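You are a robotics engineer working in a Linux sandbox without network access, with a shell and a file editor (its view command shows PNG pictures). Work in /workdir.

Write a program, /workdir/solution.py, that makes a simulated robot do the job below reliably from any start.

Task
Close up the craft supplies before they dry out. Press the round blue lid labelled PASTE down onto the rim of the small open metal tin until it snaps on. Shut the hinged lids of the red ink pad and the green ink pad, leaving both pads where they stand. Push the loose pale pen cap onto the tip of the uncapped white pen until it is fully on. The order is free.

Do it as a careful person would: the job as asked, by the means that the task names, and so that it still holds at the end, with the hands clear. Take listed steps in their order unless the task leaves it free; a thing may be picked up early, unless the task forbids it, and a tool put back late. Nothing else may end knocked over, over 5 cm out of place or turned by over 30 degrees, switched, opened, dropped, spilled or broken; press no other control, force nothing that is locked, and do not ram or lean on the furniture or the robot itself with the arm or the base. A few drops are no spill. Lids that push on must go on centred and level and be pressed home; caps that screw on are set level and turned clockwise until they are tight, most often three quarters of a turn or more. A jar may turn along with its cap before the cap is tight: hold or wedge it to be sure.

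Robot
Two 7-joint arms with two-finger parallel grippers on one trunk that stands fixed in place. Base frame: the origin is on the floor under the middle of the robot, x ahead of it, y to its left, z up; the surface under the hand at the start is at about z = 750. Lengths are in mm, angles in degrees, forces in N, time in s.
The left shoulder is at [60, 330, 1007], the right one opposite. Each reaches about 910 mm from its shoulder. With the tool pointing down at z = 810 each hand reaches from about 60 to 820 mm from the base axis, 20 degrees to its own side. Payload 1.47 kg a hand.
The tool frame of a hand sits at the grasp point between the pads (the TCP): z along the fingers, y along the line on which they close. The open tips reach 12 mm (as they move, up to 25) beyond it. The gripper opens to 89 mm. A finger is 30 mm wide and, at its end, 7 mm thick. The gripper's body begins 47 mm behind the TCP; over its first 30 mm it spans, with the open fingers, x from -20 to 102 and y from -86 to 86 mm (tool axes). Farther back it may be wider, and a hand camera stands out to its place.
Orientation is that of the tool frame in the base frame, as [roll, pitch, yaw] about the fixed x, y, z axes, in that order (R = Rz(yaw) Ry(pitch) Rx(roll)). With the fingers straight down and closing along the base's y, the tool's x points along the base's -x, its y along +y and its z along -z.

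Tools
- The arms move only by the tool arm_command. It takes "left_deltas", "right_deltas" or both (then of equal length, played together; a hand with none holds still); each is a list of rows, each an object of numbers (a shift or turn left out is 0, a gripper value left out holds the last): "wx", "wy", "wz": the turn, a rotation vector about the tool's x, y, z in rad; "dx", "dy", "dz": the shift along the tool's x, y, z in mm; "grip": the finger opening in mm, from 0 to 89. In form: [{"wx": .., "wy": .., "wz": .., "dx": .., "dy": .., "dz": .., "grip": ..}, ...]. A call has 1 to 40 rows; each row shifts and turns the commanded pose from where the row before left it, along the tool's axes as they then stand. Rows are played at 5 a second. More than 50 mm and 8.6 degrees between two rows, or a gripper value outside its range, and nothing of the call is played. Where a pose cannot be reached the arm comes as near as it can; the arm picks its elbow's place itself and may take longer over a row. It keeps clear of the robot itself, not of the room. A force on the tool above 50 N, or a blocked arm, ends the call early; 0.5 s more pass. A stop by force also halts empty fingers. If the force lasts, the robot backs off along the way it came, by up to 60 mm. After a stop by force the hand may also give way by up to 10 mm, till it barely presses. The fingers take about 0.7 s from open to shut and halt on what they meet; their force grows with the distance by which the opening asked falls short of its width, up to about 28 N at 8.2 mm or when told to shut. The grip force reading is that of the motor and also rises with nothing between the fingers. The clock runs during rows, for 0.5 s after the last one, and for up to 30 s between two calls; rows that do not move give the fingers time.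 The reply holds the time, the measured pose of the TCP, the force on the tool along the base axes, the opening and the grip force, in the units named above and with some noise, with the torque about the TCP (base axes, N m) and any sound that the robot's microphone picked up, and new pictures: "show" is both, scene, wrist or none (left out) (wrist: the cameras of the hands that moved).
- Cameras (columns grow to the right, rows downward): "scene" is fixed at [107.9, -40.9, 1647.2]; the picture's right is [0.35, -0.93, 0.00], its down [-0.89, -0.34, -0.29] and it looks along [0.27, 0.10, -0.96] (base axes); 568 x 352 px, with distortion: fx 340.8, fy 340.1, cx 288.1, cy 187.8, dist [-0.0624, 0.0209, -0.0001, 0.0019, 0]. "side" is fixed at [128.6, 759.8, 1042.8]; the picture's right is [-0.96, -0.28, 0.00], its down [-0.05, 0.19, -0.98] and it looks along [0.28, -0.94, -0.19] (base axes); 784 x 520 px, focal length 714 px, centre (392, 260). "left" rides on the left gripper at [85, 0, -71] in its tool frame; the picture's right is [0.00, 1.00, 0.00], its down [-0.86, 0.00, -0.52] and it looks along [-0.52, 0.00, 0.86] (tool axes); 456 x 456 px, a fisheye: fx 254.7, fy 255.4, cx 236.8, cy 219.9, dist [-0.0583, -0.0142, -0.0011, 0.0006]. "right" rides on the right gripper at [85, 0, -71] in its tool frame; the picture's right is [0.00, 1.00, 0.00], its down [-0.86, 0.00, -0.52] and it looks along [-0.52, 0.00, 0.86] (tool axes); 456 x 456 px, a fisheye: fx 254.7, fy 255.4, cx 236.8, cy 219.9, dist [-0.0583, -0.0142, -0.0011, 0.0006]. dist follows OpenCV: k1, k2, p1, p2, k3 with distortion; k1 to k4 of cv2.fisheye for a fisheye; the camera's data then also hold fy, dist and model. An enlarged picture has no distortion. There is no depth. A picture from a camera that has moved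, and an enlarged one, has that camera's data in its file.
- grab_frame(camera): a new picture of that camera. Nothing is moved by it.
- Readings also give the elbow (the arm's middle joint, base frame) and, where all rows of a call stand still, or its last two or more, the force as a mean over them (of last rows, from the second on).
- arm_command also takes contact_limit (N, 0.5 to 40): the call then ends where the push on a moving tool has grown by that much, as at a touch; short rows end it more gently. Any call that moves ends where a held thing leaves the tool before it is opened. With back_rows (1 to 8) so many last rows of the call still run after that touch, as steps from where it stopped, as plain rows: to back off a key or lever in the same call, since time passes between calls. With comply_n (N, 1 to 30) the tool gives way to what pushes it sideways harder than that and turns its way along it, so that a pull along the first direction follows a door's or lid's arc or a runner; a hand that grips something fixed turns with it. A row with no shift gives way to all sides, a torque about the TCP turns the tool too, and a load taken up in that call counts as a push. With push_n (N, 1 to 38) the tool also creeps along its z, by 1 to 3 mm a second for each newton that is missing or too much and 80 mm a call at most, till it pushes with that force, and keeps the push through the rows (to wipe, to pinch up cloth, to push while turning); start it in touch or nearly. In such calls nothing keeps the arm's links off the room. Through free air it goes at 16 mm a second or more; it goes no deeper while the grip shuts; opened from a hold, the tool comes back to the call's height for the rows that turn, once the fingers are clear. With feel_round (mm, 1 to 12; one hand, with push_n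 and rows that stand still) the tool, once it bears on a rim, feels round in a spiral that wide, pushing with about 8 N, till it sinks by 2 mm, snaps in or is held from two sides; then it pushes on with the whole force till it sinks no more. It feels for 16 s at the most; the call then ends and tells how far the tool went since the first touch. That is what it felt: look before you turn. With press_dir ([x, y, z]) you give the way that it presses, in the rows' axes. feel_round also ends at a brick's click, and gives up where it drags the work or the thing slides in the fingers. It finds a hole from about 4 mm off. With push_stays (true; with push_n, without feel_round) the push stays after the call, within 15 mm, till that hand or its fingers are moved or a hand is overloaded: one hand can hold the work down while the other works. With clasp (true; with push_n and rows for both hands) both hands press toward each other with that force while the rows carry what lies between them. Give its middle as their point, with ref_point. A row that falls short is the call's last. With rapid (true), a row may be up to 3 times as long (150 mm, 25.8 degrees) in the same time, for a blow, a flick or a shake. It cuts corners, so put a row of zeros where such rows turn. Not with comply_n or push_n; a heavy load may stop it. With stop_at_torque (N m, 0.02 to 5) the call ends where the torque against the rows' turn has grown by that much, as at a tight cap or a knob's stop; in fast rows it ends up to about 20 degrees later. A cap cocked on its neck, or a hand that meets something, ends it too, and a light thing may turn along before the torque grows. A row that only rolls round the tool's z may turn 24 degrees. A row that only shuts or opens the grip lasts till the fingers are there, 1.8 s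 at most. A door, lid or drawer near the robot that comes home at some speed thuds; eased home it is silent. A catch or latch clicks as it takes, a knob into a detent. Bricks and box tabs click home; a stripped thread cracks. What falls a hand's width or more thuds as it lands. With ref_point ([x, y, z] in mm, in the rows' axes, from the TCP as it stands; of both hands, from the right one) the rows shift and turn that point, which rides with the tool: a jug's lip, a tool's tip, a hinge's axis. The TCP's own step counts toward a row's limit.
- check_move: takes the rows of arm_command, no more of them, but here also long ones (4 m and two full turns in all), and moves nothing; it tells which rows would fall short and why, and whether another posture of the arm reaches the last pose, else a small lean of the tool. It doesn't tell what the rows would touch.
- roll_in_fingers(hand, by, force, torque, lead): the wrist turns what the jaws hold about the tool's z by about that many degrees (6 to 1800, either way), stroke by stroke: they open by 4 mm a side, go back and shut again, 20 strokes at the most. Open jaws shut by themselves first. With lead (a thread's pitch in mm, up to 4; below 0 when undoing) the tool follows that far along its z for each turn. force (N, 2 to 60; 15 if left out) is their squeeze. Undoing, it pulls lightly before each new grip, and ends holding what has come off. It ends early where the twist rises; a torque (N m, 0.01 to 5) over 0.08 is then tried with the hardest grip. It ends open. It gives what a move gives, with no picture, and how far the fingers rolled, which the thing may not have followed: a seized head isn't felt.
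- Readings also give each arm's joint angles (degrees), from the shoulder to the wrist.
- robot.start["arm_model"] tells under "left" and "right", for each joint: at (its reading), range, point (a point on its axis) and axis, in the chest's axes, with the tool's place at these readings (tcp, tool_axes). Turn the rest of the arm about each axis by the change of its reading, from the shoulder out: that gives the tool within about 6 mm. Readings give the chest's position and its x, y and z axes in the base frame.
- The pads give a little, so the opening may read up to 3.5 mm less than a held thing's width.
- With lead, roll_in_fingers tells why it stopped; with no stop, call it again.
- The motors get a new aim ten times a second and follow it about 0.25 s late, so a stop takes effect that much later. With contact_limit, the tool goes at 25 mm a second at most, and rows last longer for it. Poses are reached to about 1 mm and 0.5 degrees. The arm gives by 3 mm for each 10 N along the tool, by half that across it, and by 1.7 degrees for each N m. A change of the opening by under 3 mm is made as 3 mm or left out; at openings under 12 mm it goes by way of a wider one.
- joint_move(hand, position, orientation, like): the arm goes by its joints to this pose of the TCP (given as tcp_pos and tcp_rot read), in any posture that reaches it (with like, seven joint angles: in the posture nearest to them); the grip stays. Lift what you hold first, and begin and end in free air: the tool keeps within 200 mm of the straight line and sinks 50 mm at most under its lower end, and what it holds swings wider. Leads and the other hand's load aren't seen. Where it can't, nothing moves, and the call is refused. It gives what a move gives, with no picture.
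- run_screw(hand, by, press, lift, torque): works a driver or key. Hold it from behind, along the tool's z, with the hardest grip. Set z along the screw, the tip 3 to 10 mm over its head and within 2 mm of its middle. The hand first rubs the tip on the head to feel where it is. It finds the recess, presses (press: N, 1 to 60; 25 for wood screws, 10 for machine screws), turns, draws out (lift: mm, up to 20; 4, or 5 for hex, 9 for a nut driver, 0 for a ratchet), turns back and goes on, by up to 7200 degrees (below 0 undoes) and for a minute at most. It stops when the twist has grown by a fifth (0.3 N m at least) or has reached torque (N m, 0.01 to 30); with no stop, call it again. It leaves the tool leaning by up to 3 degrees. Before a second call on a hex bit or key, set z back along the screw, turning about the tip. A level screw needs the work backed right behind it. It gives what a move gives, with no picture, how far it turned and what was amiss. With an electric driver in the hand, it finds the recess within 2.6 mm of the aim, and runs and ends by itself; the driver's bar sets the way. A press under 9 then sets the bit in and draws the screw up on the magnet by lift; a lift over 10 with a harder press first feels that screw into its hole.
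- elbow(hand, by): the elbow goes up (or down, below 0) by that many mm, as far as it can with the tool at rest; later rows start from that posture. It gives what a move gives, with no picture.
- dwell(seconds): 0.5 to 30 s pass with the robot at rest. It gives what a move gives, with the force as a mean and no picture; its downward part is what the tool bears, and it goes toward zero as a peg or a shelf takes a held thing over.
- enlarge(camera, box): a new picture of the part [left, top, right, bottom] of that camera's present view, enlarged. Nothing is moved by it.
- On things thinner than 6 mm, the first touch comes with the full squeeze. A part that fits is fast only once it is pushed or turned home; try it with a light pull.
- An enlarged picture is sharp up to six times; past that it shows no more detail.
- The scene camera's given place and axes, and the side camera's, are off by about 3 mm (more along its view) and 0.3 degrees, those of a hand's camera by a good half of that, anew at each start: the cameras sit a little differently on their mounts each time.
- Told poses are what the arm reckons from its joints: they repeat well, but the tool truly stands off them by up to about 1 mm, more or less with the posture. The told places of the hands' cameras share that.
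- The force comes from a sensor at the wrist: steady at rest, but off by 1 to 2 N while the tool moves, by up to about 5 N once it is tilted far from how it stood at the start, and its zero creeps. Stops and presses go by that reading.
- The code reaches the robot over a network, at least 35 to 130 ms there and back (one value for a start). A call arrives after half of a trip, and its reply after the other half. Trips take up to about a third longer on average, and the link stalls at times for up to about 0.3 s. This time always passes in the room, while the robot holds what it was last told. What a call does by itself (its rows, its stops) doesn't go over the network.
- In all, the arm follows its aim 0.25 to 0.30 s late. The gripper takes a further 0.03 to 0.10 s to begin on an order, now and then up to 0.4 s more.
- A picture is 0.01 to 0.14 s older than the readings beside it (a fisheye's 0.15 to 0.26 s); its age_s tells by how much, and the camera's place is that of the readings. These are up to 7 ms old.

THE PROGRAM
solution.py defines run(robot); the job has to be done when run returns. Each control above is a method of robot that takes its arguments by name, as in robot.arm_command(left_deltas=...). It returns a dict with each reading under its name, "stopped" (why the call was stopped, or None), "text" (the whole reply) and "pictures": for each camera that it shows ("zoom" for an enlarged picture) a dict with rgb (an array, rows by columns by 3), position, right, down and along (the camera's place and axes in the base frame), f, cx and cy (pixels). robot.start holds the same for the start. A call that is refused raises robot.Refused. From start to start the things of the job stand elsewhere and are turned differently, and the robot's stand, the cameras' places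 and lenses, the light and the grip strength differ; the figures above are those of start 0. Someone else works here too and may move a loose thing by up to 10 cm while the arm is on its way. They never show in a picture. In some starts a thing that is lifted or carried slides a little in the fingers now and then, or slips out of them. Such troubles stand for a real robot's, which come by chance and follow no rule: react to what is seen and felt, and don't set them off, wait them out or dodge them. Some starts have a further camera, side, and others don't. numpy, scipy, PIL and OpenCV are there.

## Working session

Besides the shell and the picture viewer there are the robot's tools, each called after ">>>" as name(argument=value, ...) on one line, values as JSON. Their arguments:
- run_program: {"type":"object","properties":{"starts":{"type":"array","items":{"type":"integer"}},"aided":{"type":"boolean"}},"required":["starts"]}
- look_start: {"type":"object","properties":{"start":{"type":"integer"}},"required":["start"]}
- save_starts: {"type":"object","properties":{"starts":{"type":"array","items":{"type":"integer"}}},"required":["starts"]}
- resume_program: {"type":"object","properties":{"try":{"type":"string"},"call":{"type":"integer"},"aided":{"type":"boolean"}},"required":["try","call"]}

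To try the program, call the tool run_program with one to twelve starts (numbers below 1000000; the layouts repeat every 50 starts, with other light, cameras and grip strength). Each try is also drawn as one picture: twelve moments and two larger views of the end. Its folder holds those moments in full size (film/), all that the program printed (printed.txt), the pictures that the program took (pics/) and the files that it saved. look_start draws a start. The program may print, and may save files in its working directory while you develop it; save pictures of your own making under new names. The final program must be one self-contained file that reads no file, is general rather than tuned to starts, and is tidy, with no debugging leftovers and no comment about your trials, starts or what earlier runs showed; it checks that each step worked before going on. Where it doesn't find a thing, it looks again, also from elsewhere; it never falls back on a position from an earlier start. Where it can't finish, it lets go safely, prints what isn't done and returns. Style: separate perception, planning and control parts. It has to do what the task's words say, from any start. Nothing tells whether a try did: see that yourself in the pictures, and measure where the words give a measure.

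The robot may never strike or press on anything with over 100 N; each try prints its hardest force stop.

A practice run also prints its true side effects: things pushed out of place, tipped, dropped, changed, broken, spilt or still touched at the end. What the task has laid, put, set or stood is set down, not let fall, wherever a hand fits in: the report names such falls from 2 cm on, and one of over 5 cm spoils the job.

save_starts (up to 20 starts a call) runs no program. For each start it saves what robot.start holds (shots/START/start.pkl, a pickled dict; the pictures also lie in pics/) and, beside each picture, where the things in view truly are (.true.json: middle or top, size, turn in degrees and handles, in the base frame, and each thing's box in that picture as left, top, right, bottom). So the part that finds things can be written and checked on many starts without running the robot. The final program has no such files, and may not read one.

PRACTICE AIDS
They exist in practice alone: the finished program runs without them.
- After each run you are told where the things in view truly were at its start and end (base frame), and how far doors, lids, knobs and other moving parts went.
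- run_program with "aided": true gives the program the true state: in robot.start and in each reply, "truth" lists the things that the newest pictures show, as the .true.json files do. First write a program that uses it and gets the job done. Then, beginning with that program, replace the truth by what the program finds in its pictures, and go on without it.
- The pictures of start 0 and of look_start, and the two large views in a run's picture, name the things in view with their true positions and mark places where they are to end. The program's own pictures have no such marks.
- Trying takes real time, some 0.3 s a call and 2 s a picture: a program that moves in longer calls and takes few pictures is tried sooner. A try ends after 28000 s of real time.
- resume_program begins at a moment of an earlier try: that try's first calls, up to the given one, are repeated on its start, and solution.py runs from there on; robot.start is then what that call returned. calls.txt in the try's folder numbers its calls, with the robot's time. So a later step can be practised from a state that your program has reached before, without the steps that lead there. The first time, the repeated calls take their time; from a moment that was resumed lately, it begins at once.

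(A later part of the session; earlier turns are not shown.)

>>> run_program(starts=[10,13,25,5,18,27], aided=true)

```text
start 10: the program ran to its end; ended at 320 s after 210 calls; force stops 0; side effects: none; picture: runs/022_start10/film.png
truly, at the start (base frame, mm): paste tin middle [595.0, -27.0, 761.0], turned -150.0 degrees; lid of the red ink pad middle [479.0, 200.0, 789.0], turned to 95.0 degrees (shut 0.0, open 125.0); lid of the green ink pad middle [478.0, -240.0, 789.0], turned to 95.0 degrees (shut 0.0, open 125.0); white pen middle [446.0, 7.0, 754.0], turned -102.0 degrees; green ink pad middle [440.0, -240.0, 756.0], turned -90.0 degrees; red ink pad middle [440.0, 200.0, 756.0], turned -90.0 degrees; scrap of backing paper middle [585.0, -285.0, 751.0], its own corners [[565.0, -269.0, 752.0], [573.0, -308.0, 752.0], [605.0, -301.0, 751.0], [596.0, -262.0, 751.0]], 100% lying open; white pen cap middle [371.0, -145.0, 755.0], turned -180.0 degrees; scrap of backing paper middle [610.0, -330.0, 751.0], its own corners [[594.0, -305.0, 752.0], [581.0, -323.0, 752.0], [626.0, -355.0, 753.0], [639.0, -337.0, 753.0]], 100% lying open; buy gifts sticker middle [617.0, -213.0, 753.0], its own corners [[616.0, -200.0, 753.0], [605.0, -229.0, 753.0], [618.0, -225.0, 753.0], [630.0, -196.0, 753.0]], 100% lying open; robin sticker middle [665.0, -241.0, 753.0], its own corners [[653.0, -231.0, 753.0], [654.0, -258.0, 753.0], [674.0, -255.0, 753.0], [675.0, -227.0, 753.0]], 100% lying open; paste tin lid middle [470.0, -70.0, 754.0], turned -90.0 degrees; bake cookies sticker middle [654.0, -189.0, 753.0], its own corners [[654.0, -174.0, 753.0], [640.0, -209.0, 753.0], [654.0, -203.0, 753.0], [668.0, -168.0, 753.0]], 100% lying open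; leaf sticker middle [630.0, 201.0, 771.0], its own corners [[623.0, 214.0, 771.0], [623.0, 197.0, 770.0], [637.0, 187.0, 771.0], [636.0, 204.0, 771.0]], 100% lying open; orange flower sticker middle [627.0, 244.0, 771.0], its own corners [[614.0, 252.0, 771.0], [612.0, 239.0, 771.0], [638.0, 235.0, 771.0], [636.0, 254.0, 771.0]], 100% lying open; sticker palette board middle [674.0, -221.0, 751.0], turned -117.0 degrees
truly, at the end (base frame, mm): paste tin middle [595.0, -27.0, 761.0], turned -149.0 degrees; lid of the red ink pad middle [438.0, 201.0, 765.0], turned to -0.0 degrees (shut 0.0, open 125.0); lid of the green ink pad middle [439.0, -240.0, 765.0], turned to -0.0 degrees (shut 0.0, open 125.0); white pen middle [419.0, 3.0, 755.0], turned 71.0 degrees; green ink pad middle [439.0, -240.0, 756.0], turned -90.0 degrees; red ink pad middle [438.0, 201.0, 756.0], turned -90.0 degrees; scrap of backing paper middle [585.0, -285.0, 751.0], its own corners [[565.0, -269.0, 752.0], [573.0, -308.0, 752.0], [605.0, -301.0, 751.0], [596.0, -262.0, 751.0]], 100% lying open; scrap of backing paper middle [610.0, -330.0, 751.0], its own corners [[594.0, -305.0, 752.0], [581.0, -323.0, 752.0], [626.0, -355.0, 753.0], [639.0, -337.0, 753.0]], 100% lying open; cover of the dark sticker book middle [659.0, 397.0, 760.0], turned to -0.0 degrees (shut 0.0, open 183.0); dark sticker book middle [659.0, 396.0, 755.0], turned -57.0 degrees; orange flower sticker middle [627.0, 244.0, 771.0], its own corners [[614.0, 252.0, 771.0], [612.0, 239.0, 771.0], [638.0, 235.0, 771.0], [636.0, 254.0, 771.0]], 100% lying open; buy gifts sticker middle [617.0, -213.0, 753.0], its own corners [[616.0, -200.0, 753.0], [605.0, -229.0, 753.0], [618.0, -225.0, 753.0], [630.0, -196.0, 753.0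]], 100% lying open; olive sprig sticker middle [663.0, 259.0, 772.0], its own corners [[655.0, 273.0, 772.0], [653.0, 244.0, 772.0], [670.0, 248.0, 772.0], [674.0, 273.0, 772.0]], 100% lying open; leaf sticker middle [630.0, 201.0, 771.0], its own corners [[623.0, 214.0, 771.0], [623.0, 197.0, 770.0], [637.0, 187.0, 771.0], [636.0, 204.0, 771.0]], 100% lying open; red gift tag middle [620.0, 600.0, 751.0], turned -82.0 degrees; amber flower sticker middle [690.0, 286.0, 773.0], its own corners [[680.0, 296.0, 773.0], [680.0, 276.0, 772.0], [700.0, 276.0, 773.0], [705.0, 290.0, 773.0]], 100% lying open
truly, parts that move: lid of the red ink pad turns from 0 (shut) to 125 (open) degrees: 95 at the start, -0 to 95 on the way, -0 at the end; lid of the green ink pad turns from 0 (shut) to 125 (open) degrees: 95 at the start, 0 to 95 on the way, -0 at the end; cover of the dark sticker book turns from 0 (shut) to 183 (open) degrees: -0 at the start, -0 to -0 on the way, -0 at the end
Everything is closed.
END real 346s calls 210

start 13: the program ran to its end; ended at 455 s after 293 calls; force stops 0; side effects: none; picture: runs/022_start13/film.png
truly, at the start (base frame, mm): paste tin middle [269.0, 2.0, 761.0], turned 146.0 degrees; lid of the red ink pad middle [429.0, 150.0, 789.0], turned to 95.0 degrees (shut 0.0, open 125.0); lid of the green ink pad middle [428.0, -290.0, 789.0], turned to 95.0 degrees (shut 0.0, open 125.0); white pen middle [396.0, -42.0, 754.0], turned -102.0 degrees; leaf sticker middle [580.0, 151.0, 771.0], its own corners [[573.0, 164.0, 771.0], [573.0, 147.0, 770.0], [587.0, 137.0, 771.0], [586.0, 154.0, 771.0]], 100% lying open; pink flower sticker middle [599.0, 125.0, 771.0], its own corners [[591.0, 138.0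, 771.0], [587.0, 118.0, 770.0], [607.0, 113.0, 771.0], [610.0, 133.0, 771.0]], 100% lying open; orange flower sticker middle [577.0, 194.0, 771.0], its own corners [[564.0, 202.0, 771.0], [562.0, 189.0, 771.0], [588.0, 185.0, 771.0], [586.0, 204.0, 771.0]], 100% lying open; amber flower sticker middle [608.0, 167.0, 771.0], its own corners [[598.0, 179.0, 771.0], [596.0, 158.0, 771.0], [622.0, 161.0, 772.0], [619.0, 176.0, 772.0]], 100% lying open; red ink pad middle [390.0, 150.0, 756.0], turned -90.0 degrees; leaf sticker middle [638.0, 140.0, 772.0], its own corners [[632.0, 149.0, 772.0], [631.0, 126.0, 771.0], [643.0, 132.0, 772.0], [644.0, 153.0, 772.0]], 100% lying open; olive sprig sticker middle [613.0, 209.0, 772.0], its own corners [[605.0, 223.0, 772.0], [603.0, 194.0, 772.0], [620.0, 198.0, 772.0], [624.0, 223.0, 772.0]], 100% lying open; flower sticker book middle [634.0, 184.0, 761.0], turned -59.0 degrees; green elastic of the sticker book middle [641.0, 102.0, 755.0], its own corners [[615.0, 92.0, 751.0], [619.0, 80.0, 751.0], [634.0, 88.0, 752.0], [678.0, 133.0, 759.0]], 61% lying open; mint flower sticker middle [664.0, 162.0, 772.0], its own corners [[658.0, 174.0, 772.0], [656.0, 151.0, 772.0], [674.0, 153.0, 772.0], [673.0, 171.0, 773.0]], 100% lying open; leaf sticker middle [658.0, 206.0, 773.0], its own corners [[646.0, 215.0, 773.0], [649.0, 203.0, 773.0], [670.0, 196.0, 773.0], [668.0, 210.0, 773.0]], 100% lying open; amber flower sticker middle [640.0, 236.0, 773.0], its own corners [[630.0, 246.0, 773.0], [630.0, 226.0, 772.0], [650.0, 226.0, 773.0], [655.0, 240.0, 773.0]], 100% lying open
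truly, at the end (base frame, mm): paste tin middle [269.0, 5.0, 761.0], turned 146.0 degrees; lid of the red ink pad middle [389.0, 150.0, 765.0], turned to -0.0 degrees (shut 0.0, open 125.0); lid of the green ink pad middle [389.0, -290.0, 765.0], turned to -0.0 degrees (shut 0.0, open 125.0); white pen middle [407.0, -46.0, 755.0], turned 71.0 degrees; green ink pad middle [389.0, -290.0, 756.0], turned -90.0 degrees; scrap of backing paper middle [535.0, -335.0, 751.0], its own corners [[515.0, -319.0, 752.0], [523.0, -358.0, 752.0], [555.0, -351.0, 751.0], [546.0, -312.0, 751.0]], 100% lying open; scrap of backing paper middle [560.0, -380.0, 751.0], its own corners [[544.0, -355.0, 752.0], [531.0, -373.0, 752.0], [576.0, -405.0, 753.0], [588.0, -387.0, 753.0]], 100% lying open; cover of the dark sticker book middle [609.0, 347.0, 760.0], turned to -0.0 degrees (shut 0.0, open 183.0); buy gifts sticker middle [567.0, -263.0, 753.0], its own corners [[566.0, -250.0, 753.0], [555.0, -279.0, 753.0], [568.0, -275.0, 753.0], [580.0, -246.0, 753.0]], 100% lying open; dark sticker book middle [609.0, 346.0, 755.0], turned -57.0 degrees; red gift tag middle [570.0, 550.0, 751.0], turned -82.0 degrees; red ink pad middle [389.0, 150.0, 756.0], turned -90.0 degrees; robin sticker middle [615.0, -291.0, 753.0], its own corners [[603.0, -281.0, 753.0], [604.0, -308.0, 753.0], [624.0, -305.0, 753.0], [625.0, -277.0, 753.0]], 100% lying open; orange flower sticker middle [577.0, 194.0, 771.0], its own corners [[564.0, 202.0, 771.0], [562.0, 189.0, 771.0], [588.0, 185.0, 771.0], [586.0, 204.0, 771.0]], 100% lying open; bake cookies sticker middle [604.0, -239.0, 753.0], its own corners [[604.0, -224.0, 753.0], [590.0, -259.0, 753.0], [604.0, -253.0, 753.0], [618.0, -218.0, 753.0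]], 100% lying open; sticker palette board middle [624.0, -271.0, 751.0], turned -117.0 degrees
truly, parts that move: lid of the red ink pad turns from 0 (shut) to 125 (open) degrees: 95 at the start, -0 to 95 on the way, -0 at the end; lid of the green ink pad turns from 0 (shut) to 125 (open) degrees: 95 at the start, -0 to 95 on the way, -0 at the end; cover of the dark sticker book turns from 0 (shut) to 183 (open) degrees: -0 at the start, -0 to -0 on the way, -0 at the end
While closing the paste tin: the tin isn't where it was.
Everything is closed.
END real 460s calls 293

start 25: the program ran to its end; ended at 275 s after 185 calls; force stops 0; side effects: none; picture: runs/022_start25/film.png
truly, at the start (base frame, mm): paste tin middle [710.0, 57.0, 761.0], turned -178.0 degrees; lid of the red ink pad middle [529.0, 200.0, 789.0], turned to 95.0 degrees (shut 0.0, open 125.0); lid of the green ink pad middle [528.0, -240.0, 789.0], turned to 95.0 degrees (shut 0.0, open 125.0); white pen middle [496.0, 7.0, 754.0], turned -102.0 degrees; red ink pad middle [490.0, 200.0, 756.0], turned -90.0 degrees; green ink pad middle [490.0, -240.0, 756.0], turned -90.0 degrees; white pen cap middle [421.0, -145.0, 755.0], turned -180.0 degrees; paste tin lid middle [520.0, -70.0, 754.0], turned -90.0 degrees; leaf sticker middle [680.0, 201.0, 771.0], its own corners [[673.0, 214.0, 771.0], [673.0, 197.0, 770.0], [687.0, 187.0, 771.0], [686.0, 204.0, 771.0]], 100% lying open; orange flower sticker middle [677.0, 244.0, 771.0], its own corners [[664.0, 252.0, 771.0], [662.0, 239.0, 771.0], [688.0, 235.0, 771.0], [686.0, 254.0, 771.0]], 100% lying open; pink flower sticker middle [699.0, 175.0, 771.0], its own corners [[691.0, 188.0, 771.0], [687.0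, 168.0, 770.0], [707.0, 163.0, 771.0], [710.0, 183.0, 771.0]], 100% lying open; amber flower sticker middle [708.0, 217.0, 771.0], its own corners [[698.0, 229.0, 771.0], [696.0, 208.0, 771.0], [722.0, 211.0, 772.0], [719.0, 226.0, 772.0]], 100% lying open; scrap of backing paper middle [635.0, -285.0, 751.0], its own corners [[615.0, -269.0, 752.0], [623.0, -308.0, 752.0], [655.0, -301.0, 751.0], [646.0, -262.0, 751.0]], 100% lying open; olive sprig sticker middle [713.0, 259.0, 772.0], its own corners [[705.0, 273.0, 772.0], [703.0, 244.0, 772.0], [720.0, 248.0, 772.0], [724.0, 273.0, 772.0]], 100% lying open; leaf sticker middle [738.0, 190.0, 772.0], its own corners [[732.0, 199.0, 772.0], [731.0, 176.0, 771.0], [743.0, 182.0, 772.0], [744.0, 203.0, 772.0]], 100% lying open; green elastic of the sticker book middle [741.0, 152.0, 755.0], its own corners [[715.0, 142.0, 751.0], [719.0, 130.0, 751.0], [734.0, 138.0, 752.0], [778.0, 183.0, 759.0]], 61% lying open
truly, at the end (base frame, mm): paste tin middle [710.0, 57.0, 761.0], turned -178.0 degrees; lid of the red ink pad middle [489.0, 200.0, 765.0], turned to -0.0 degrees (shut 0.0, open 125.0); lid of the green ink pad middle [489.0, -240.0, 765.0], turned to -0.0 degrees (shut 0.0, open 125.0); white pen middle [484.0, 0.0, 755.0], turned 79.0 degrees; green ink pad middle [489.0, -240.0, 756.0], turned -90.0 degrees; red ink pad middle [489.0, 200.0, 756.0], turned -90.0 degrees; scrap of backing paper middle [635.0, -285.0, 751.0], its own corners [[615.0, -269.0, 752.0], [623.0, -308.0, 752.0], [655.0, -301.0, 751.0], [646.0, -262.0, 751.0]], 100% lying open; scrap of backing paper middle [660.0, -330.0, 751.0], its own corners [[644.0, -305.0, 752.0], [631.0, -323.0, 752.0], [676.0, -355.0, 753.0], [689.0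, -337.0, 753.0]], 100% lying open; orange flower sticker middle [677.0, 244.0, 771.0], its own corners [[664.0, 252.0, 771.0], [662.0, 239.0, 771.0], [688.0, 235.0, 771.0], [686.0, 254.0, 771.0]], 100% lying open; cover of the dark sticker book middle [709.0, 397.0, 760.0], turned to -0.0 degrees (shut 0.0, open 183.0); dark sticker book middle [709.0, 396.0, 755.0], turned -57.0 degrees; buy gifts sticker middle [667.0, -213.0, 753.0], its own corners [[666.0, -200.0, 753.0], [655.0, -230.0, 753.0], [668.0, -225.0, 753.0], [680.0, -196.0, 753.0]], 100% lying open; leaf sticker middle [680.0, 201.0, 771.0], its own corners [[673.0, 214.0, 771.0], [673.0, 197.0, 770.0], [687.0, 187.0, 771.0], [686.0, 204.0, 771.0]], 100% lying open; olive sprig sticker middle [713.0, 259.0, 772.0], its own corners [[705.0, 273.0, 772.0], [703.0, 244.0, 772.0], [720.0, 248.0, 772.0], [724.0, 273.0, 772.0]], 100% lying open; red gift tag middle [670.0, 600.0, 751.0], turned -82.0 degrees; amber flower sticker middle [708.0, 217.0, 771.0], its own corners [[698.0, 229.0, 771.0], [696.0, 208.0, 771.0], [722.0, 211.0, 772.0], [719.0, 226.0, 772.0]], 100% lying open
truly, parts that move: lid of the red ink pad turns from 0 (shut) to 125 (open) degrees: 95 at the start, 0 to 95 on the way, -0 at the end; lid of the green ink pad turns from 0 (shut) to 125 (open) degrees: 95 at the start, -0 to 95 on the way, -0 at the end; cover of the dark sticker book turns from 0 (shut) to 183 (open) degrees: -0 at the start, -0 to -0 on the way, -0 at the end
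Everything is closed.
END real 316s calls 185

start 5: the program ran to its end; ended at 477 s after 316 calls; force stops 0; side effects: none; picture: runs/022_start5/film.png
truly, at the start (base frame, mm): paste tin middle [252.0, 144.0, 761.0], turned -153.0 degrees; lid of the red ink pad middle [429.0, 200.0, 789.0], turned to 95.0 degrees (shut 0.0, open 125.0); lid of the green ink pad middle [428.0, -240.0, 789.0], turned to 95.0 degrees (shut 0.0, open 125.0); white pen middle [396.0, 8.0, 754.0], turned -102.0 degrees; amber flower sticker middle [608.0, 217.0, 771.0], its own corners [[598.0, 229.0, 771.0], [596.0, 208.0, 771.0], [622.0, 211.0, 772.0], [619.0, 226.0, 772.0]], 100% lying open; leaf sticker middle [638.0, 190.0, 772.0], its own corners [[632.0, 199.0, 772.0], [631.0, 176.0, 771.0], [643.0, 182.0, 772.0], [644.0, 203.0, 772.0]], 100% lying open; mint flower sticker middle [664.0, 212.0, 772.0], its own corners [[658.0, 224.0, 772.0], [656.0, 201.0, 772.0], [674.0, 203.0, 772.0], [673.0, 221.0, 773.0]], 100% lying open; olive sprig sticker middle [613.0, 259.0, 772.0], its own corners [[605.0, 273.0, 772.0], [603.0, 244.0, 772.0], [620.0, 248.0, 772.0], [624.0, 273.0, 772.0]], 100% lying open; leaf sticker middle [658.0, 256.0, 773.0], its own corners [[646.0, 265.0, 773.0], [649.0, 253.0, 773.0], [670.0, 246.0, 773.0], [668.0, 260.0, 773.0]], 100% lying open; pink flower sticker middle [599.0, 175.0, 771.0], its own corners [[591.0, 188.0, 771.0], [587.0, 168.0, 770.0], [607.0, 163.0, 771.0], [610.0, 183.0, 771.0]], 100% lying open; leaf sticker middle [580.0, 201.0, 771.0], its own corners [[573.0, 214.0, 771.0], [573.0, 197.0, 770.0], [587.0, 187.0, 771.0], [586.0, 204.0, 771.0]], 100% lying open; orange flower sticker middle [577.0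, 244.0, 771.0], its own corners [[564.0, 252.0, 771.0], [562.0, 239.0, 771.0], [588.0, 235.0, 771.0], [586.0, 254.0, 771.0]], 100% lying open; amber flower sticker middle [640.0, 286.0, 773.0], its own corners [[630.0, 296.0, 773.0], [630.0, 276.0, 772.0], [650.0, 276.0, 773.0], [655.0, 290.0, 773.0]], 100% lying open; flower sticker book middle [634.0, 234.0, 761.0], turned -59.0 degrees; leafy blossom sticker middle [698.0, 233.0, 773.0], its own corners [[686.0, 247.0, 773.0], [687.0, 210.0, 773.0], [706.0, 214.0, 773.0], [708.0, 256.0, 772.0]], 100% lying open; orange flower sticker middle [685.0, 271.0, 772.0], its own corners [[676.0, 281.0, 773.0], [675.0, 260.0, 773.0], [689.0, 257.0, 773.0], [694.0, 280.0, 772.0]], 100% lying open
truly, at the end (base frame, mm): paste tin middle [252.0, 144.0, 761.0], turned -153.0 degrees; lid of the red ink pad middle [389.0, 200.0, 765.0], turned to -0.0 degrees (shut 0.0, open 125.0); lid of the green ink pad middle [389.0, -240.0, 765.0], turned to -0.0 degrees (shut 0.0, open 125.0); white pen middle [389.0, 8.0, 755.0], turned -101.0 degrees; green ink pad middle [389.0, -240.0, 756.0], turned -90.0 degrees; scrap of backing paper middle [560.0, -330.0, 751.0], its own corners [[544.0, -305.0, 752.0], [531.0, -323.0, 752.0], [576.0, -355.0, 753.0], [589.0, -337.0, 753.0]], 100% lying open; scrap of backing paper middle [535.0, -285.0, 751.0], its own corners [[515.0, -269.0, 752.0], [523.0, -308.0, 752.0], [555.0, -301.0, 751.0], [546.0, -262.0, 751.0]], 100% lying open; red ink pad middle [389.0, 200.0, 756.0], turned -90.0 degrees; cover of the dark sticker book middle [609.0, 397.0, 760.0], turned to -0.0 degrees (shut 0.0, open 183.0); dark sticker book middle [609.0, 396.0, 755.0], turned -57.0 degrees; orange flower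 sticker middle [577.0, 244.0, 771.0], its own corners [[564.0, 252.0, 771.0], [562.0, 239.0, 771.0], [588.0, 235.0, 771.0], [586.0, 254.0, 771.0]], 100% lying open; olive sprig sticker middle [613.0, 259.0, 772.0], its own corners [[605.0, 273.0, 772.0], [603.0, 244.0, 772.0], [620.0, 248.0, 772.0], [624.0, 273.0, 772.0]], 100% lying open; buy gifts sticker middle [567.0, -213.0, 753.0], its own corners [[566.0, -200.0, 753.0], [555.0, -229.0, 753.0], [568.0, -225.0, 753.0], [580.0, -196.0, 753.0]], 100% lying open; leaf sticker middle [580.0, 201.0, 771.0], its own corners [[573.0, 214.0, 771.0], [573.0, 197.0, 770.0], [587.0, 187.0, 771.0], [586.0, 204.0, 771.0]], 100% lying open; amber flower sticker middle [640.0, 286.0, 773.0], its own corners [[630.0, 296.0, 773.0], [630.0, 276.0, 772.0], [650.0, 276.0, 773.0], [655.0, 290.0, 773.0]], 100% lying open; red gift tag middle [570.0, 600.0, 751.0], turned -82.0 degrees
truly, parts that move: lid of the red ink pad turns from 0 (shut) to 125 (open) degrees: 95 at the start, -0 to 95 on the way, -0 at the end; lid of the green ink pad turns from 0 (shut) to 125 (open) degrees: 95 at the start, -0 to 95 on the way, -0 at the end; cover of the dark sticker book turns from 0 (shut) to 183 (open) degrees: -0 at the start, -0 to -0 on the way, -0 at the end
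While closing the paste tin: the tin isn't where it was.
While closing the paste tin: the tin isn't where it was.
While closing the paste tin: the tin isn't where it was.
While closing the paste tin: the tin isn't where it was.
While closing the paste tin: the tin isn't where it was.
While closing the paste tin: the tin isn't where it was.
While closing the paste tin: the tin isn't where it was.
Not done: closing the paste tin
END real 491s calls 316

start 18: the program ran to its end; ended at 299 s after 186 calls; force stops 0; side effects: none; picture: runs/022_start18/film.png
truly, at the start (base frame, mm): paste tin middle [452.0, 239.0, 761.0], turned -91.0 degrees; lid of the red ink pad middle [479.0, 150.0, 789.0], turned to 95.0 degrees (shut 0.0, open 125.0); lid of the green ink pad middle [478.0, -290.0, 789.0], turned to 95.0 degrees (shut 0.0, open 125.0); white pen middle [446.0, -43.0, 754.0], turned -102.0 degrees; red ink pad middle [440.0, 150.0, 756.0], turned -90.0 degrees; white pen cap middle [371.0, -195.0, 755.0], turned -180.0 degrees; green ink pad middle [440.0, -290.0, 756.0], turned -90.0 degrees; leaf sticker middle [630.0, 151.0, 771.0], its own corners [[623.0, 164.0, 771.0], [623.0, 147.0, 770.0], [637.0, 137.0, 771.0], [636.0, 154.0, 771.0]], 100% lying open; orange flower sticker middle [627.0, 194.0, 771.0], its own corners [[614.0, 202.0, 771.0], [612.0, 189.0, 771.0], [638.0, 185.0, 771.0], [636.0, 204.0, 771.0]], 100% lying open; pink flower sticker middle [649.0, 125.0, 771.0], its own corners [[641.0, 138.0, 771.0], [637.0, 118.0, 770.0], [657.0, 113.0, 771.0], [660.0, 133.0, 771.0]], 100% lying open; paste tin lid middle [470.0, -120.0, 754.0], turned -90.0 degrees; amber flower sticker middle [658.0, 167.0, 771.0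], its own corners [[648.0, 179.0, 771.0], [646.0, 158.0, 771.0], [672.0, 161.0, 772.0], [669.0, 176.0, 772.0]], 100% lying open; olive sprig sticker middle [663.0, 209.0, 772.0], its own corners [[655.0, 223.0, 772.0], [653.0, 194.0, 772.0], [670.0, 198.0, 772.0], [674.0, 223.0, 772.0]], 100% lying open; leaf sticker middle [688.0, 140.0, 772.0], its own corners [[682.0, 149.0, 772.0], [681.0, 126.0, 771.0], [693.0, 132.0, 772.0], [694.0, 153.0, 772.0]], 100% lying open; flower sticker book middle [684.0, 184.0, 761.0], turned -59.0 degrees; green elastic of the sticker book middle [691.0, 102.0, 755.0], its own corners [[665.0, 92.0, 751.0], [669.0, 80.0, 751.0], [684.0, 88.0, 752.0], [728.0, 133.0, 759.0]], 61% lying open
truly, at the end (base frame, mm): paste tin middle [451.0, 238.0, 761.0], turned -92.0 degrees; lid of the red ink pad middle [439.0, 150.0, 765.0], turned to -0.0 degrees (shut 0.0, open 125.0); lid of the green ink pad middle [438.0, -290.0, 765.0], turned to -0.0 degrees (shut 0.0, open 125.0); white pen middle [437.0, -47.0, 755.0], turned 78.0 degrees; green ink pad middle [438.0, -290.0, 756.0], turned -90.0 degrees; paste tin lid middle [451.0, 238.0, 771.0], turned -109.0 degrees; scrap of backing paper middle [585.0, -335.0, 751.0], its own corners [[565.0, -319.0, 752.0], [573.0, -358.0, 752.0], [605.0, -351.0, 751.0], [596.0, -312.0, 751.0]], 100% lying open; scrap of backing paper middle [610.0, -380.0, 751.0], its own corners [[594.0, -355.0, 752.0], [581.0, -373.0, 752.0], [626.0, -405.0, 753.0], [638.0, -387.0, 753.0]], 100% lying open; red ink pad middle [439.0, 150.0, 756.0], turned -90.0 degrees; buy gifts sticker middle [617.0, -263.0, 753.0], its own corners [[616.0, -250.0, 753.0], [605.0, -279.0, 753.0], [618.0, -275.0, 753.0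], [630.0, -246.0, 753.0]], 100% lying open; cover of the dark sticker book middle [659.0, 347.0, 760.0], turned to -0.0 degrees (shut 0.0, open 183.0); red gift tag middle [620.0, 550.0, 751.0], turned -82.0 degrees; dark sticker book middle [659.0, 346.0, 755.0], turned -57.0 degrees; robin sticker middle [665.0, -291.0, 753.0], its own corners [[653.0, -281.0, 753.0], [654.0, -308.0, 753.0], [674.0, -305.0, 753.0], [675.0, -277.0, 753.0]], 100% lying open; orange flower sticker middle [627.0, 194.0, 771.0], its own corners [[614.0, 202.0, 771.0], [612.0, 189.0, 771.0], [638.0, 185.0, 771.0], [636.0, 204.0, 771.0]], 100% lying open; bake cookies sticker middle [654.0, -239.0, 753.0], its own corners [[654.0, -224.0, 753.0], [640.0, -259.0, 753.0], [654.0, -253.0, 753.0], [668.0, -218.0, 753.0]], 100% lying open
truly, parts that move: lid of the red ink pad turns from 0 (shut) to 125 (open) degrees: 95 at the start, -0 to 95 on the way, -0 at the end; lid of the green ink pad turns from 0 (shut) to 125 (open) degrees: 95 at the start, -0 to 95 on the way, -0 at the end; cover of the dark sticker book turns from 0 (shut) to 183 (open) degrees: -0 at the start, -0 to -0 on the way, -0 at the end
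While capping the pen: the left hand didn't get through: out of reach.
While letting go: the left hand didn't get through: out of reach.
Everything is closed.
END real 338s calls 186

start 27: the program ran to its end; ended at 330 s after 210 calls; force stops 0; side effects: none; picture: runs/022_start27/film.png
truly, at the start (base frame, mm): paste tin middle [541.0, -33.0, 761.0], turned -134.0 degrees; lid of the red ink pad middle [429.0, 200.0, 789.0], turned to 95.0 degrees (shut 0.0, open 125.0); lid of the green ink pad middle [428.0, -240.0, 789.0], turned to 95.0 degrees (shut 0.0, open 125.0); white pen middle [396.0, 8.0, 754.0], turned -102.0 degrees; scrap of backing paper middle [535.0, -285.0, 751.0], its own corners [[515.0, -269.0, 752.0], [523.0, -308.0, 752.0], [555.0, -301.0, 751.0], [546.0, -262.0, 751.0]], 100% lying open; buy gifts sticker middle [567.0, -213.0, 753.0], its own corners [[566.0, -200.0, 753.0], [555.0, -229.0, 753.0], [568.0, -225.0, 753.0], [580.0, -196.0, 753.0]], 100% lying open; robin sticker middle [615.0, -241.0, 753.0], its own corners [[603.0, -231.0, 753.0], [604.0, -258.0, 753.0], [624.0, -255.0, 753.0], [625.0, -227.0, 753.0]], 100% lying open; scrap of backing paper middle [560.0, -330.0, 751.0], its own corners [[544.0, -305.0, 752.0], [531.0, -323.0, 752.0], [576.0, -355.0, 753.0], [589.0, -337.0, 753.0]], 100% lying open; bake cookies sticker middle [604.0, -189.0, 753.0], its own corners [[604.0, -174.0, 753.0], [590.0, -209.0, 753.0], [604.0, -203.0, 753.0], [618.0, -168.0, 753.0]], 100% lying open; sticker palette board middle [624.0, -221.0, 751.0], turned -117.0 degrees; red ink pad middle [390.0, 200.0, 756.0], turned -90.0 degrees; holly sticker middle [636.0, -200.0, 753.0], its own corners [[627.0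, -193.0, 753.0], [631.0, -216.0, 753.0], [640.0, -215.0, 753.0], [646.0, -187.0, 753.0]], 100% lying open; fir tree sticker middle [653.0, -261.0, 753.0], its own corners [[640.0, -247.0, 753.0], [639.0, -266.0, 753.0], [666.0, -273.0, 753.0], [666.0, -256.0, 753.0]], 100% lying open; leaf sticker middle [580.0, 201.0, 771.0], its own corners [[573.0, 214.0, 771.0], [573.0, 197.0, 770.0], [587.0, 187.0, 771.0], [586.0, 204.0, 771.0]], 100% lying open; green ink pad middle [390.0, -240.0, 756.0], turned -90.0 degrees; pink flower sticker middle [599.0, 175.0, 771.0], its own corners [[591.0, 188.0, 771.0], [587.0, 168.0, 770.0], [607.0, 163.0, 771.0], [610.0, 183.0, 771.0]], 100% lying open
truly, at the end (base frame, mm): paste tin middle [541.0, -33.0, 761.0], turned -134.0 degrees; lid of the red ink pad middle [389.0, 200.0, 765.0], turned to -0.0 degrees (shut 0.0, open 125.0); lid of the green ink pad middle [389.0, -240.0, 765.0], turned to -0.0 degrees (shut 0.0, open 125.0); white pen middle [368.0, 1.0, 755.0], turned 71.0 degrees; green ink pad middle [389.0, -240.0, 756.0], turned -90.0 degrees; scrap of backing paper middle [560.0, -330.0, 751.0], its own corners [[544.0, -305.0, 752.0], [531.0, -323.0, 752.0], [576.0, -355.0, 753.0], [589.0, -337.0, 753.0]], 100% lying open; red ink pad middle [389.0, 200.0, 756.0], turned -90.0 degrees; scrap of backing paper middle [535.0, -285.0, 751.0], its own corners [[515.0, -269.0, 752.0], [523.0, -308.0, 752.0], [555.0, -301.0, 751.0], [546.0, -262.0, 751.0]], 100% lying open; cover of the dark sticker book middle [609.0, 397.0, 760.0], turned to -0.0 degrees (shut 0.0, open 183.0); dark sticker book middle [609.0, 396.0, 755.0], turned -57.0 degrees; orange flower sticker middle [577.0, 244.0, 771.0], its own corners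 [[564.0, 252.0, 771.0], [562.0, 239.0, 771.0], [588.0, 235.0, 771.0], [586.0, 254.0, 771.0]], 100% lying open; olive sprig sticker middle [613.0, 259.0, 772.0], its own corners [[605.0, 273.0, 772.0], [603.0, 244.0, 772.0], [620.0, 248.0, 772.0], [624.0, 273.0, 772.0]], 100% lying open; buy gifts sticker middle [567.0, -213.0, 753.0], its own corners [[566.0, -200.0, 753.0], [555.0, -229.0, 753.0], [568.0, -225.0, 753.0], [580.0, -196.0, 753.0]], 100% lying open; leaf sticker middle [580.0, 201.0, 771.0], its own corners [[573.0, 214.0, 771.0], [573.0, 197.0, 770.0], [587.0, 187.0, 771.0], [586.0, 204.0, 771.0]], 100% lying open; amber flower sticker middle [640.0, 286.0, 773.0], its own corners [[630.0, 296.0, 773.0], [630.0, 276.0, 772.0], [650.0, 276.0, 773.0], [655.0, 290.0, 773.0]], 100% lying open; red gift tag middle [570.0, 600.0, 751.0], turned -82.0 degrees
truly, parts that move: lid of the red ink pad turns from 0 (shut) to 125 (open) degrees: 95 at the start, 0 to 95 on the way, -0 at the end; lid of the green ink pad turns from 0 (shut) to 125 (open) degrees: 95 at the start, -0 to 95 on the way, -0 at the end; cover of the dark sticker book turns from 0 (shut) to 183 (open) degrees: -0 at the start, -0 to -0 on the way, -0 at the end
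Everything is closed.
END real 364s calls 210
```

```bash
cd /workdir; ls runs/022_start5 | head -50 | tr '\n' ' '; echo; grep -n -B22 -A8 -m1 "While" runs/022_start5/log.txt | cut -c1-190; grep "MEASURE tin" runs/022_start5/log.txt | cut -c1-190; echo; grep -B8 -A3 -m1 "While" runs/022_start13/log.txt | cut -c1-190;  grep "MEASURE tin" runs/022_start13/log.txt | cut -c1-190; echo; grep -B8 -A12 -m1 "While" runs/022_start18/log.txt | cut -c1-290
```

```text
calls.txt film film.png log.txt pics printed.txt solution.py v003.pkl v004.pkl v006.pkl v007.pkl v009.pkl v012.pkl v013.pkl v015.pkl v017.pkl v020.pkl v038.pkl v040.pkl v058.pkl v061.pkl v065.pkl v075.pkl v087.pkl v091.pkl v101.pkl v113.pkl v117.pkl v127.pkl v139.pkl v143.pkl v153.pkl v165.pkl v169.pkl v179.pkl v191.pkl v195.pkl v205.pkl v217.pkl v221.pkl v231.pkl v244.pkl v250.pkl v254.pkl v272.pkl v314.pkl 
54-#54 100s L rise<lift_clear<travel<park        [376.9, 200.2, 850.2] y179.8 F[0.3, 0.2, -0.2] w29.5 
55-#55 101s L lift_clear<travel<park<take        [376.6, 200.1, 929.6] y179.8 F[0.3, 0.3, -0.2] w29.5 
56-#56 102s L swing<travel<park<take             [379.9, 400.1, 960.7] y-159.9 F[0.2, 0.0, 0.0] w29.5 q[-12, -28, 0, 144, 0, 64, 8] 
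57-#57 104s R swing<travel<look<locate           [356.9, 138.9, 931.6] y-120.0 F[-0.4, 0.4, -0.1] w88.3 q[56, 18, 1, 100, -1, 62, -2] 
58-   v058 MEASURE red pad [392.0, 200.0, 763.0] -> [390.9, 201.1, 763.0] y0.0 s0.81 o3 ov0 n[0.0, 0.0]  T[389.0, 200.0, 756.0] y-90.0 t0
59-#59 106s R swing<travel<look<locate           [225.0, 102.9, 930.0] y-120.0 F[-0.1, 0.0, 0.0] w88.3 q[62, 1, 7, 122, 0, 57, 9] 
60-#60 108s R travel<look<locate<close_tin       [225.3, 103.1, 870.9] y-120.0 F[-0.2, 0.0, -0.2] w88.3 
61-   v061 MEASURE tin [249.0, 145.0, 772.0] -> [253.0, 144.9, 772.0] y0.0 s0.83 o0 ov0 n[0.0, 0.0]  T[252.0, 144.0, 761.0] y-153.0 t0
62-#62 110s R lift_clear<travel<look<locate      [225.2, 103.0, 929.8] y-120.0 F[0.0, 0.1, -0.3] w88.3 
63-#63 112s R swing<travel<look<locate           [407.3, -79.9, 930.0] y-139.8 F[-0.1, 0.2, -0.2] w88.3 q[43, -6, -7, 129, -1, 56, -4] 
64-#64 115s R travel<look<locate<locate_lid      [407.8, -81.1, 855.7] y-139.8 F[0.1, 0.2, -0.4] w88.3 
65-   v065 MEASURE lid [420.0, -70.0, 757.0] -> [421.0, -70.4, 759.1] y0.0 s1.00 o0 ov0 n[0.3, -0.0]  T[420.0, -70.0, 754.0] y-90.0 t0
66-#66 116s R travel<grasp<put_lid_on<close_tin  [421.3, -70.4, 799.7] y-139.8 F[-0.1, 0.3, -0.2] w88.3 
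67-#67 118s R touch_down<grasp<put_lid_on<close_tin [421.3, -70.5, 769.1] y-139.8 F[-0.2, 0.3, -0.2] w88.3 
68-#68 121s R touch_down<grasp<put_lid_on<close_tin [421.4, -70.0, 762.6] y-139.8 F[-0.1, 0.0, 0.6] w88.8 CONTACT
69-#69 122s R touch_down<grasp<put_lid_on<close_tin [421.4, -70.0, 762.5] y-139.9 F[-0.6, -0.2, 2.3] w88.8 
70-#70 122s R grasp<put_lid_on<close_tin         [420.8, -70.2, 770.8] y-139.8 F[-0.2, 0.0, -0.2] w88.3 
71-#71 124s R grip<close_on<grasp<put_lid_on     [420.9, -70.1, 770.9] y-139.8 F[-0.1, 0.0, -0.3] w67.9 
72-#72 126s R rise<carry<put_lid_on<close_tin    [421.2, -70.4, 805.2] y-139.8 F[-0.4, 0.1, -0.4] w67.9 
73-#73 127s R turn_to<carry<put_lid_on<close_tin [420.8, -69.9, 804.6] y-179.9 F[-0.2, 0.4, -0.1] w67.9 
74-#74 132s R carry<put_lid_on<close_tin         [171.2, 145.5, 804.4] y-179.8 F[-0.2, 0.2, -0.3] w67.9 
75-   v075 MEASURE tin [253.0, 145.0, 772.0] -> None  T[252.0, 144.0, 761.0] y-153.0 t0
76:While closing the paste tin: the tin isn't where it was.
77-#76 134s R carry<set_down<set_aside<let_go    [271.7, 46.2, 804.7] y-179.8 F[0.0, 0.2, -0.3] w67.9 
78-#77 136s R touch_down<set_down<set_aside<let_go [271.3, 45.8, 778.0] y-179.8 F[-0.1, 0.2, -0.3] w67.9 
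79-#78 138s R touch_down<set_down<set_aside<let_go [271.1, 47.1, 771.0] y-179.8 F[0.1, 0.0, 0.3] w67.9 CONTACT
80-#79 139s R touch_down<set_down<set_aside<let_go [271.3, 47.4, 771.0] y-179.8 F[-0.2, 0.2, 2.8] w67.9 
81-#80 140s R grip<release<set_down<set_aside    [270.9, 46.6, 769.2] y-179.8 F[-0.1, 0.3, -0.3] w79.9 
82-#81 142s R rise<release<set_down<set_aside    [270.7, 46.3, 820.0] y-179.8 F[-0.2, 0.2, -0.2] w79.9 
83-#82 143s R rise<lift_clear<let_go             [270.8, 46.3, 850.3] y-179.8 F[-0.1, 0.1, -0.3] w79.9 
84-#83 144s R lift_clear<let_go                  [271.4, 46.2, 930.1] y-179.8 F[0.1, 0.1, -0.3] w79.9 
   v061 MEASURE tin [249.0, 145.0, 772.0] -> [253.0, 144.9, 772.0] y0.0 s0.83 o0 ov0 n[0.0, 0.0]  T[252.0, 144.0, 761.0] y-153.0 t0
   v075 MEASURE tin [253.0, 145.0, 772.0] -> None  T[252.0, 144.0, 761.0] y-153.0 t0
   v087 MEASURE tin [253.0, 145.0, 772.0] -> [252.6, 144.6, 772.0] y0.0 s0.86 o0 ov0 n[0.0, 0.0]  T[252.0, 144.0, 761.0] y-153.0 t0
   v101 MEASURE tin [253.0, 145.0, 772.0] -> None  T[252.0, 144.0, 761.0] y-153.0 t0
   v113 MEASURE tin [253.0, 145.0, 772.0] -> [252.8, 144.5, 772.0] y0.0 s0.81 o0 ov0 n[0.0, 0.0]  T[252.0, 144.0, 761.0] y-153.0 t0
   v127 MEASURE tin [253.0, 145.0, 772.0] -> None  T[252.0, 144.0, 761.0] y-153.0 t0
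   v139 MEASURE tin [253.0, 145.0, 772.0] -> [252.8, 144.3, 772.0] y0.0 s0.87 o0 ov0 n[0.0, 0.0]  T[252.0, 144.0, 761.0] y-153.0 t0
   v153 MEASURE tin [253.0, 144.0, 772.0] -> None  T[252.0, 144.0, 761.0] y-153.0 t0
   v165 MEASURE tin [253.0, 144.0, 772.0] -> [252.8, 144.8, 772.0] y0.0 s0.89 o0 ov0 n[0.0, 0.0]  T[252.0, 144.0, 761.0] y-153.0 t0
   v179 MEASURE tin [253.0, 145.0, 772.0] -> None  T[252.0, 144.0, 761.0] y-153.0 t0
   v191 MEASURE tin [253.0, 145.0, 772.0] -> [252.7, 144.5, 772.0] y0.0 s0.87 o0 ov0 n[0.0, 0.0]  T[252.0, 144.0, 761.0] y-153.0 t0
   v205 MEASURE tin [253.0, 145.0, 772.0] -> None  T[252.0, 144.0, 761.0] y-153.0 t0
   v217 MEASURE tin [253.0, 145.0, 772.0] -> [252.7, 144.5, 772.0] y0.0 s0.83 o0 ov0 n[0.0, 0.0]  T[252.0, 144.0, 761.0] y-153.0 t0
   v231 MEASURE tin [253.0, 144.0, 772.0] -> None  T[252.0, 144.0, 761.0] y-153.0 t0

#63 119s R touch_down<grasp<put_lid_on<close_tin [420.4, -119.3, 762.4] y-139.9 F[0.2, 0.3, 0.1] w88.8 CONTACT
#64 120s R touch_down<grasp<put_lid_on<close_tin [420.5, -119.3, 762.3] y-140.0 F[-0.4, -0.1, 2.5] w88.8 
#65 121s R grasp<put_lid_on<close_tin         [419.6, -119.7, 771.3] y-139.9 F[0.2, 0.2, -0.2] w88.8 
#66 123s R grip<close_on<grasp<put_lid_on     [419.7, -119.6, 771.4] y-139.9 F[0.2, 0.3, 0.0] w68.0 
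#67 124s R rise<carry<put_lid_on<close_tin    [420.1, -119.6, 804.8] y-140.0 F[0.2, 0.0, 0.3] w68.0 
#68 125s R turn_to<carry<put_lid_on<close_tin [420.1, -119.4, 804.7] y-149.8 F[0.1, -0.2, 0.0] w68.0 
#69 127s R carry<put_lid_on<close_tin         [361.2, -167.5, 804.5] y-149.8 F[0.0, 0.1, 0.2] w68.0 
   v070 MEASURE tin [432.0, -127.0, 772.0] -> None  T[269.0, 2.0, 761.0] y146.0 t0
While closing the paste tin: the tin isn't where it was.
#71 130s R carry<set_down<set_aside<let_go    [481.1, -217.5, 804.5] y-149.8 F[-0.1, 0.3, -0.2] w68.0 
#72 132s R touch_down<set_down<set_aside<let_go [480.9, -217.3, 777.6] y-149.8 F[0.4, 0.2, 0.2] w68.0 
#73 134s R touch_down<set_down<set_aside<let_go [481.0, -217.5, 771.1] y-149.8 F[0.5, 0.3, 0.3] w68.0 CONTACT
   v070 MEASURE tin [432.0, -127.0, 772.0] -> None  T[269.0, 2.0, 761.0] y146.0 t0
   v081 MEASURE tin [432.0, -127.0, 772.0] -> None  T[269.0, 2.0, 761.0] y146.0 t0
   v088 MEASURE tin [304.0, -187.0, 772.0] -> None  T[269.0, 2.0, 761.0] y146.0 t0
   v093 MEASURE tin [393.0, -352.0, 772.0] -> None  T[269.0, 2.0, 761.0] y146.0 t0
   v098 MEASURE tin [304.0, -184.0, 772.0] -> None  T[269.0, 2.0, 761.0] y146.0 t0
   v117 MEASURE tin [432.0, -127.0, 772.0] -> None  T[269.0, 2.0, 761.0] y146.0 t0
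   v121 MEASURE tin [492.0, -218.0, 772.0] -> None  T[269.0, 2.0, 761.0] y146.0 t0
   v123 MEASURE tin [462.0, -272.0, 772.0] -> None  T[269.0, 2.0, 761.0] y146.0 t0
   v128 MEASURE tin [303.0, -184.0, 772.0] -> None  T[269.0, 2.0, 761.0] y146.0 t0
   v149 MEASURE tin [432.0, -127.0, 772.0] -> None  T[269.0, 2.0, 761.0] y146.0 t0
   v153 MEASURE tin [270.0, 3.0, 772.0] -> [268.2, 2.5, 772.0] y0.0 s0.93 o0 ov0 n[0.0, 0.0]  T[269.0, 2.0, 761.0] y146.0 t0
   v167 MEASURE tin [268.0, 2.0, 772.0] -> [268.2, 3.3, 772.0] y0.0 s0.84 o0 ov0 n[0.0, 0.0]  T[269.0, 2.0, 761.0] y146.0 t0

#169 273s R push_home<push_cap_on<cap_pen      [494.9, -53.7, 777.4] y167.9 F[10.6, -2.0, 0.2] w9.5 oF[-8.8, 1.8, 3.6] 
#170 274s R relax<push_cap_on<cap_pen          [495.9, -53.6, 777.0] y168.2 F[6.1, -0.3, 1.2] w9.5 oF[-7.5, 0.9, 2.7] 
#171 276s L relax<push_cap_on<cap_pen          [354.6, -24.7, 775.6] y-11.7 F[0.3, 0.0, 0.0] w0.0 oF[2.0, -0.4, 3.0] 
#172 277s L rise<release<cap_pen               [354.0, -24.1, 819.7] y-11.7 F[0.2, -0.1, -0.1] w0.0 oF[1.3, -0.4, 3.5] 
#173 279s R grip<release<cap_pen               [494.2, -53.3, 775.8] y168.4 F[0.0, -0.6, -0.2] w22.1 
#174 280s R rise<release<cap_pen               [494.0, -52.7, 819.2] y168.4 F[-0.3, -0.5, 0.1] w22.1 
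#175 281s L rise<lift_clear<travel<park        [354.8, -24.9, 850.4] y-11.6 F[0.2, 0.0, 0.0] w0.0 
#176 283s L lift_clear<travel<park<take        [354.8, -24.3, 922.8] y-11.6 F[0.2, 0.0, 0.1] w0.0 left hand out of reach, approached as far as the arm can: row 2 (row 2: the arm would meet the other arm; short by 7.0 mm and 0.0 degrees)
While capping the pen: the left hand didn't get through: out of reach.
#177 284s L lift_clear<let_go                  [354.4, -24.7, 923.7] y-11.6 F[0.2, 0.1, 0.0] w0.0 left hand out of reach, approached as far as the arm can: row 1 (row 1: the arm would meet the other arm; short by 6.0 mm and 0.0 degrees)
While letting go: the left hand didn't get through: out of reach.
#178 285s R rise<lift_clear<let_go             [493.8, -52.7, 849.4] y168.4 F[-0.2, -0.3, 0.3] w22.1 
#179 286s R lift_clear<let_go                  [493.3, -53.2, 929.4] y168.4 F[-0.2, 0.2, 0.1] w22.1 
   AIMOFF [-1.6  0.5 -0.6] 0.2
#180 287s L lift_clear<travel<park<take        [354.5, -24.7, 929.6] y-11.6 F[0.1, -0.2, 0.1] w0.0 
#181 291s L swing<travel<park<take             [379.9, 399.8, 959.6] y-159.7 F[0.4, -0.4, 0.1] w0.0 q[-13, -28, 1, 144, 1, 63, 7] 
#182 293s R travel<look<locate<locate_pen      [428.6, -38.6, 897.7] y168.4 F[-0.6, -0.2, 0.1] w22.1 
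#183 294s R grip<look<locate<locate_pen        [428.8, -38.2, 897.6] y168.4 F[-0.2, -0.7, 0.3] w88.7 
   v184 MEASURE pen [444.0, -42.0, 754.0] -> [436.2, -47.1, 754.5] y-11.2 s0.72 o0 ov43 n[0.0, 0.0]  T[437.0, -47.0, 755.0] y78.0 t90
#185 297s R lift_clear<travel<park             [428.2, -38.0, 928.7] y168.3 F[-0.3, -0.1, 0.3] w88.7 
   AIMOFF [-1.3  1.1 -1.3] 0.1
```

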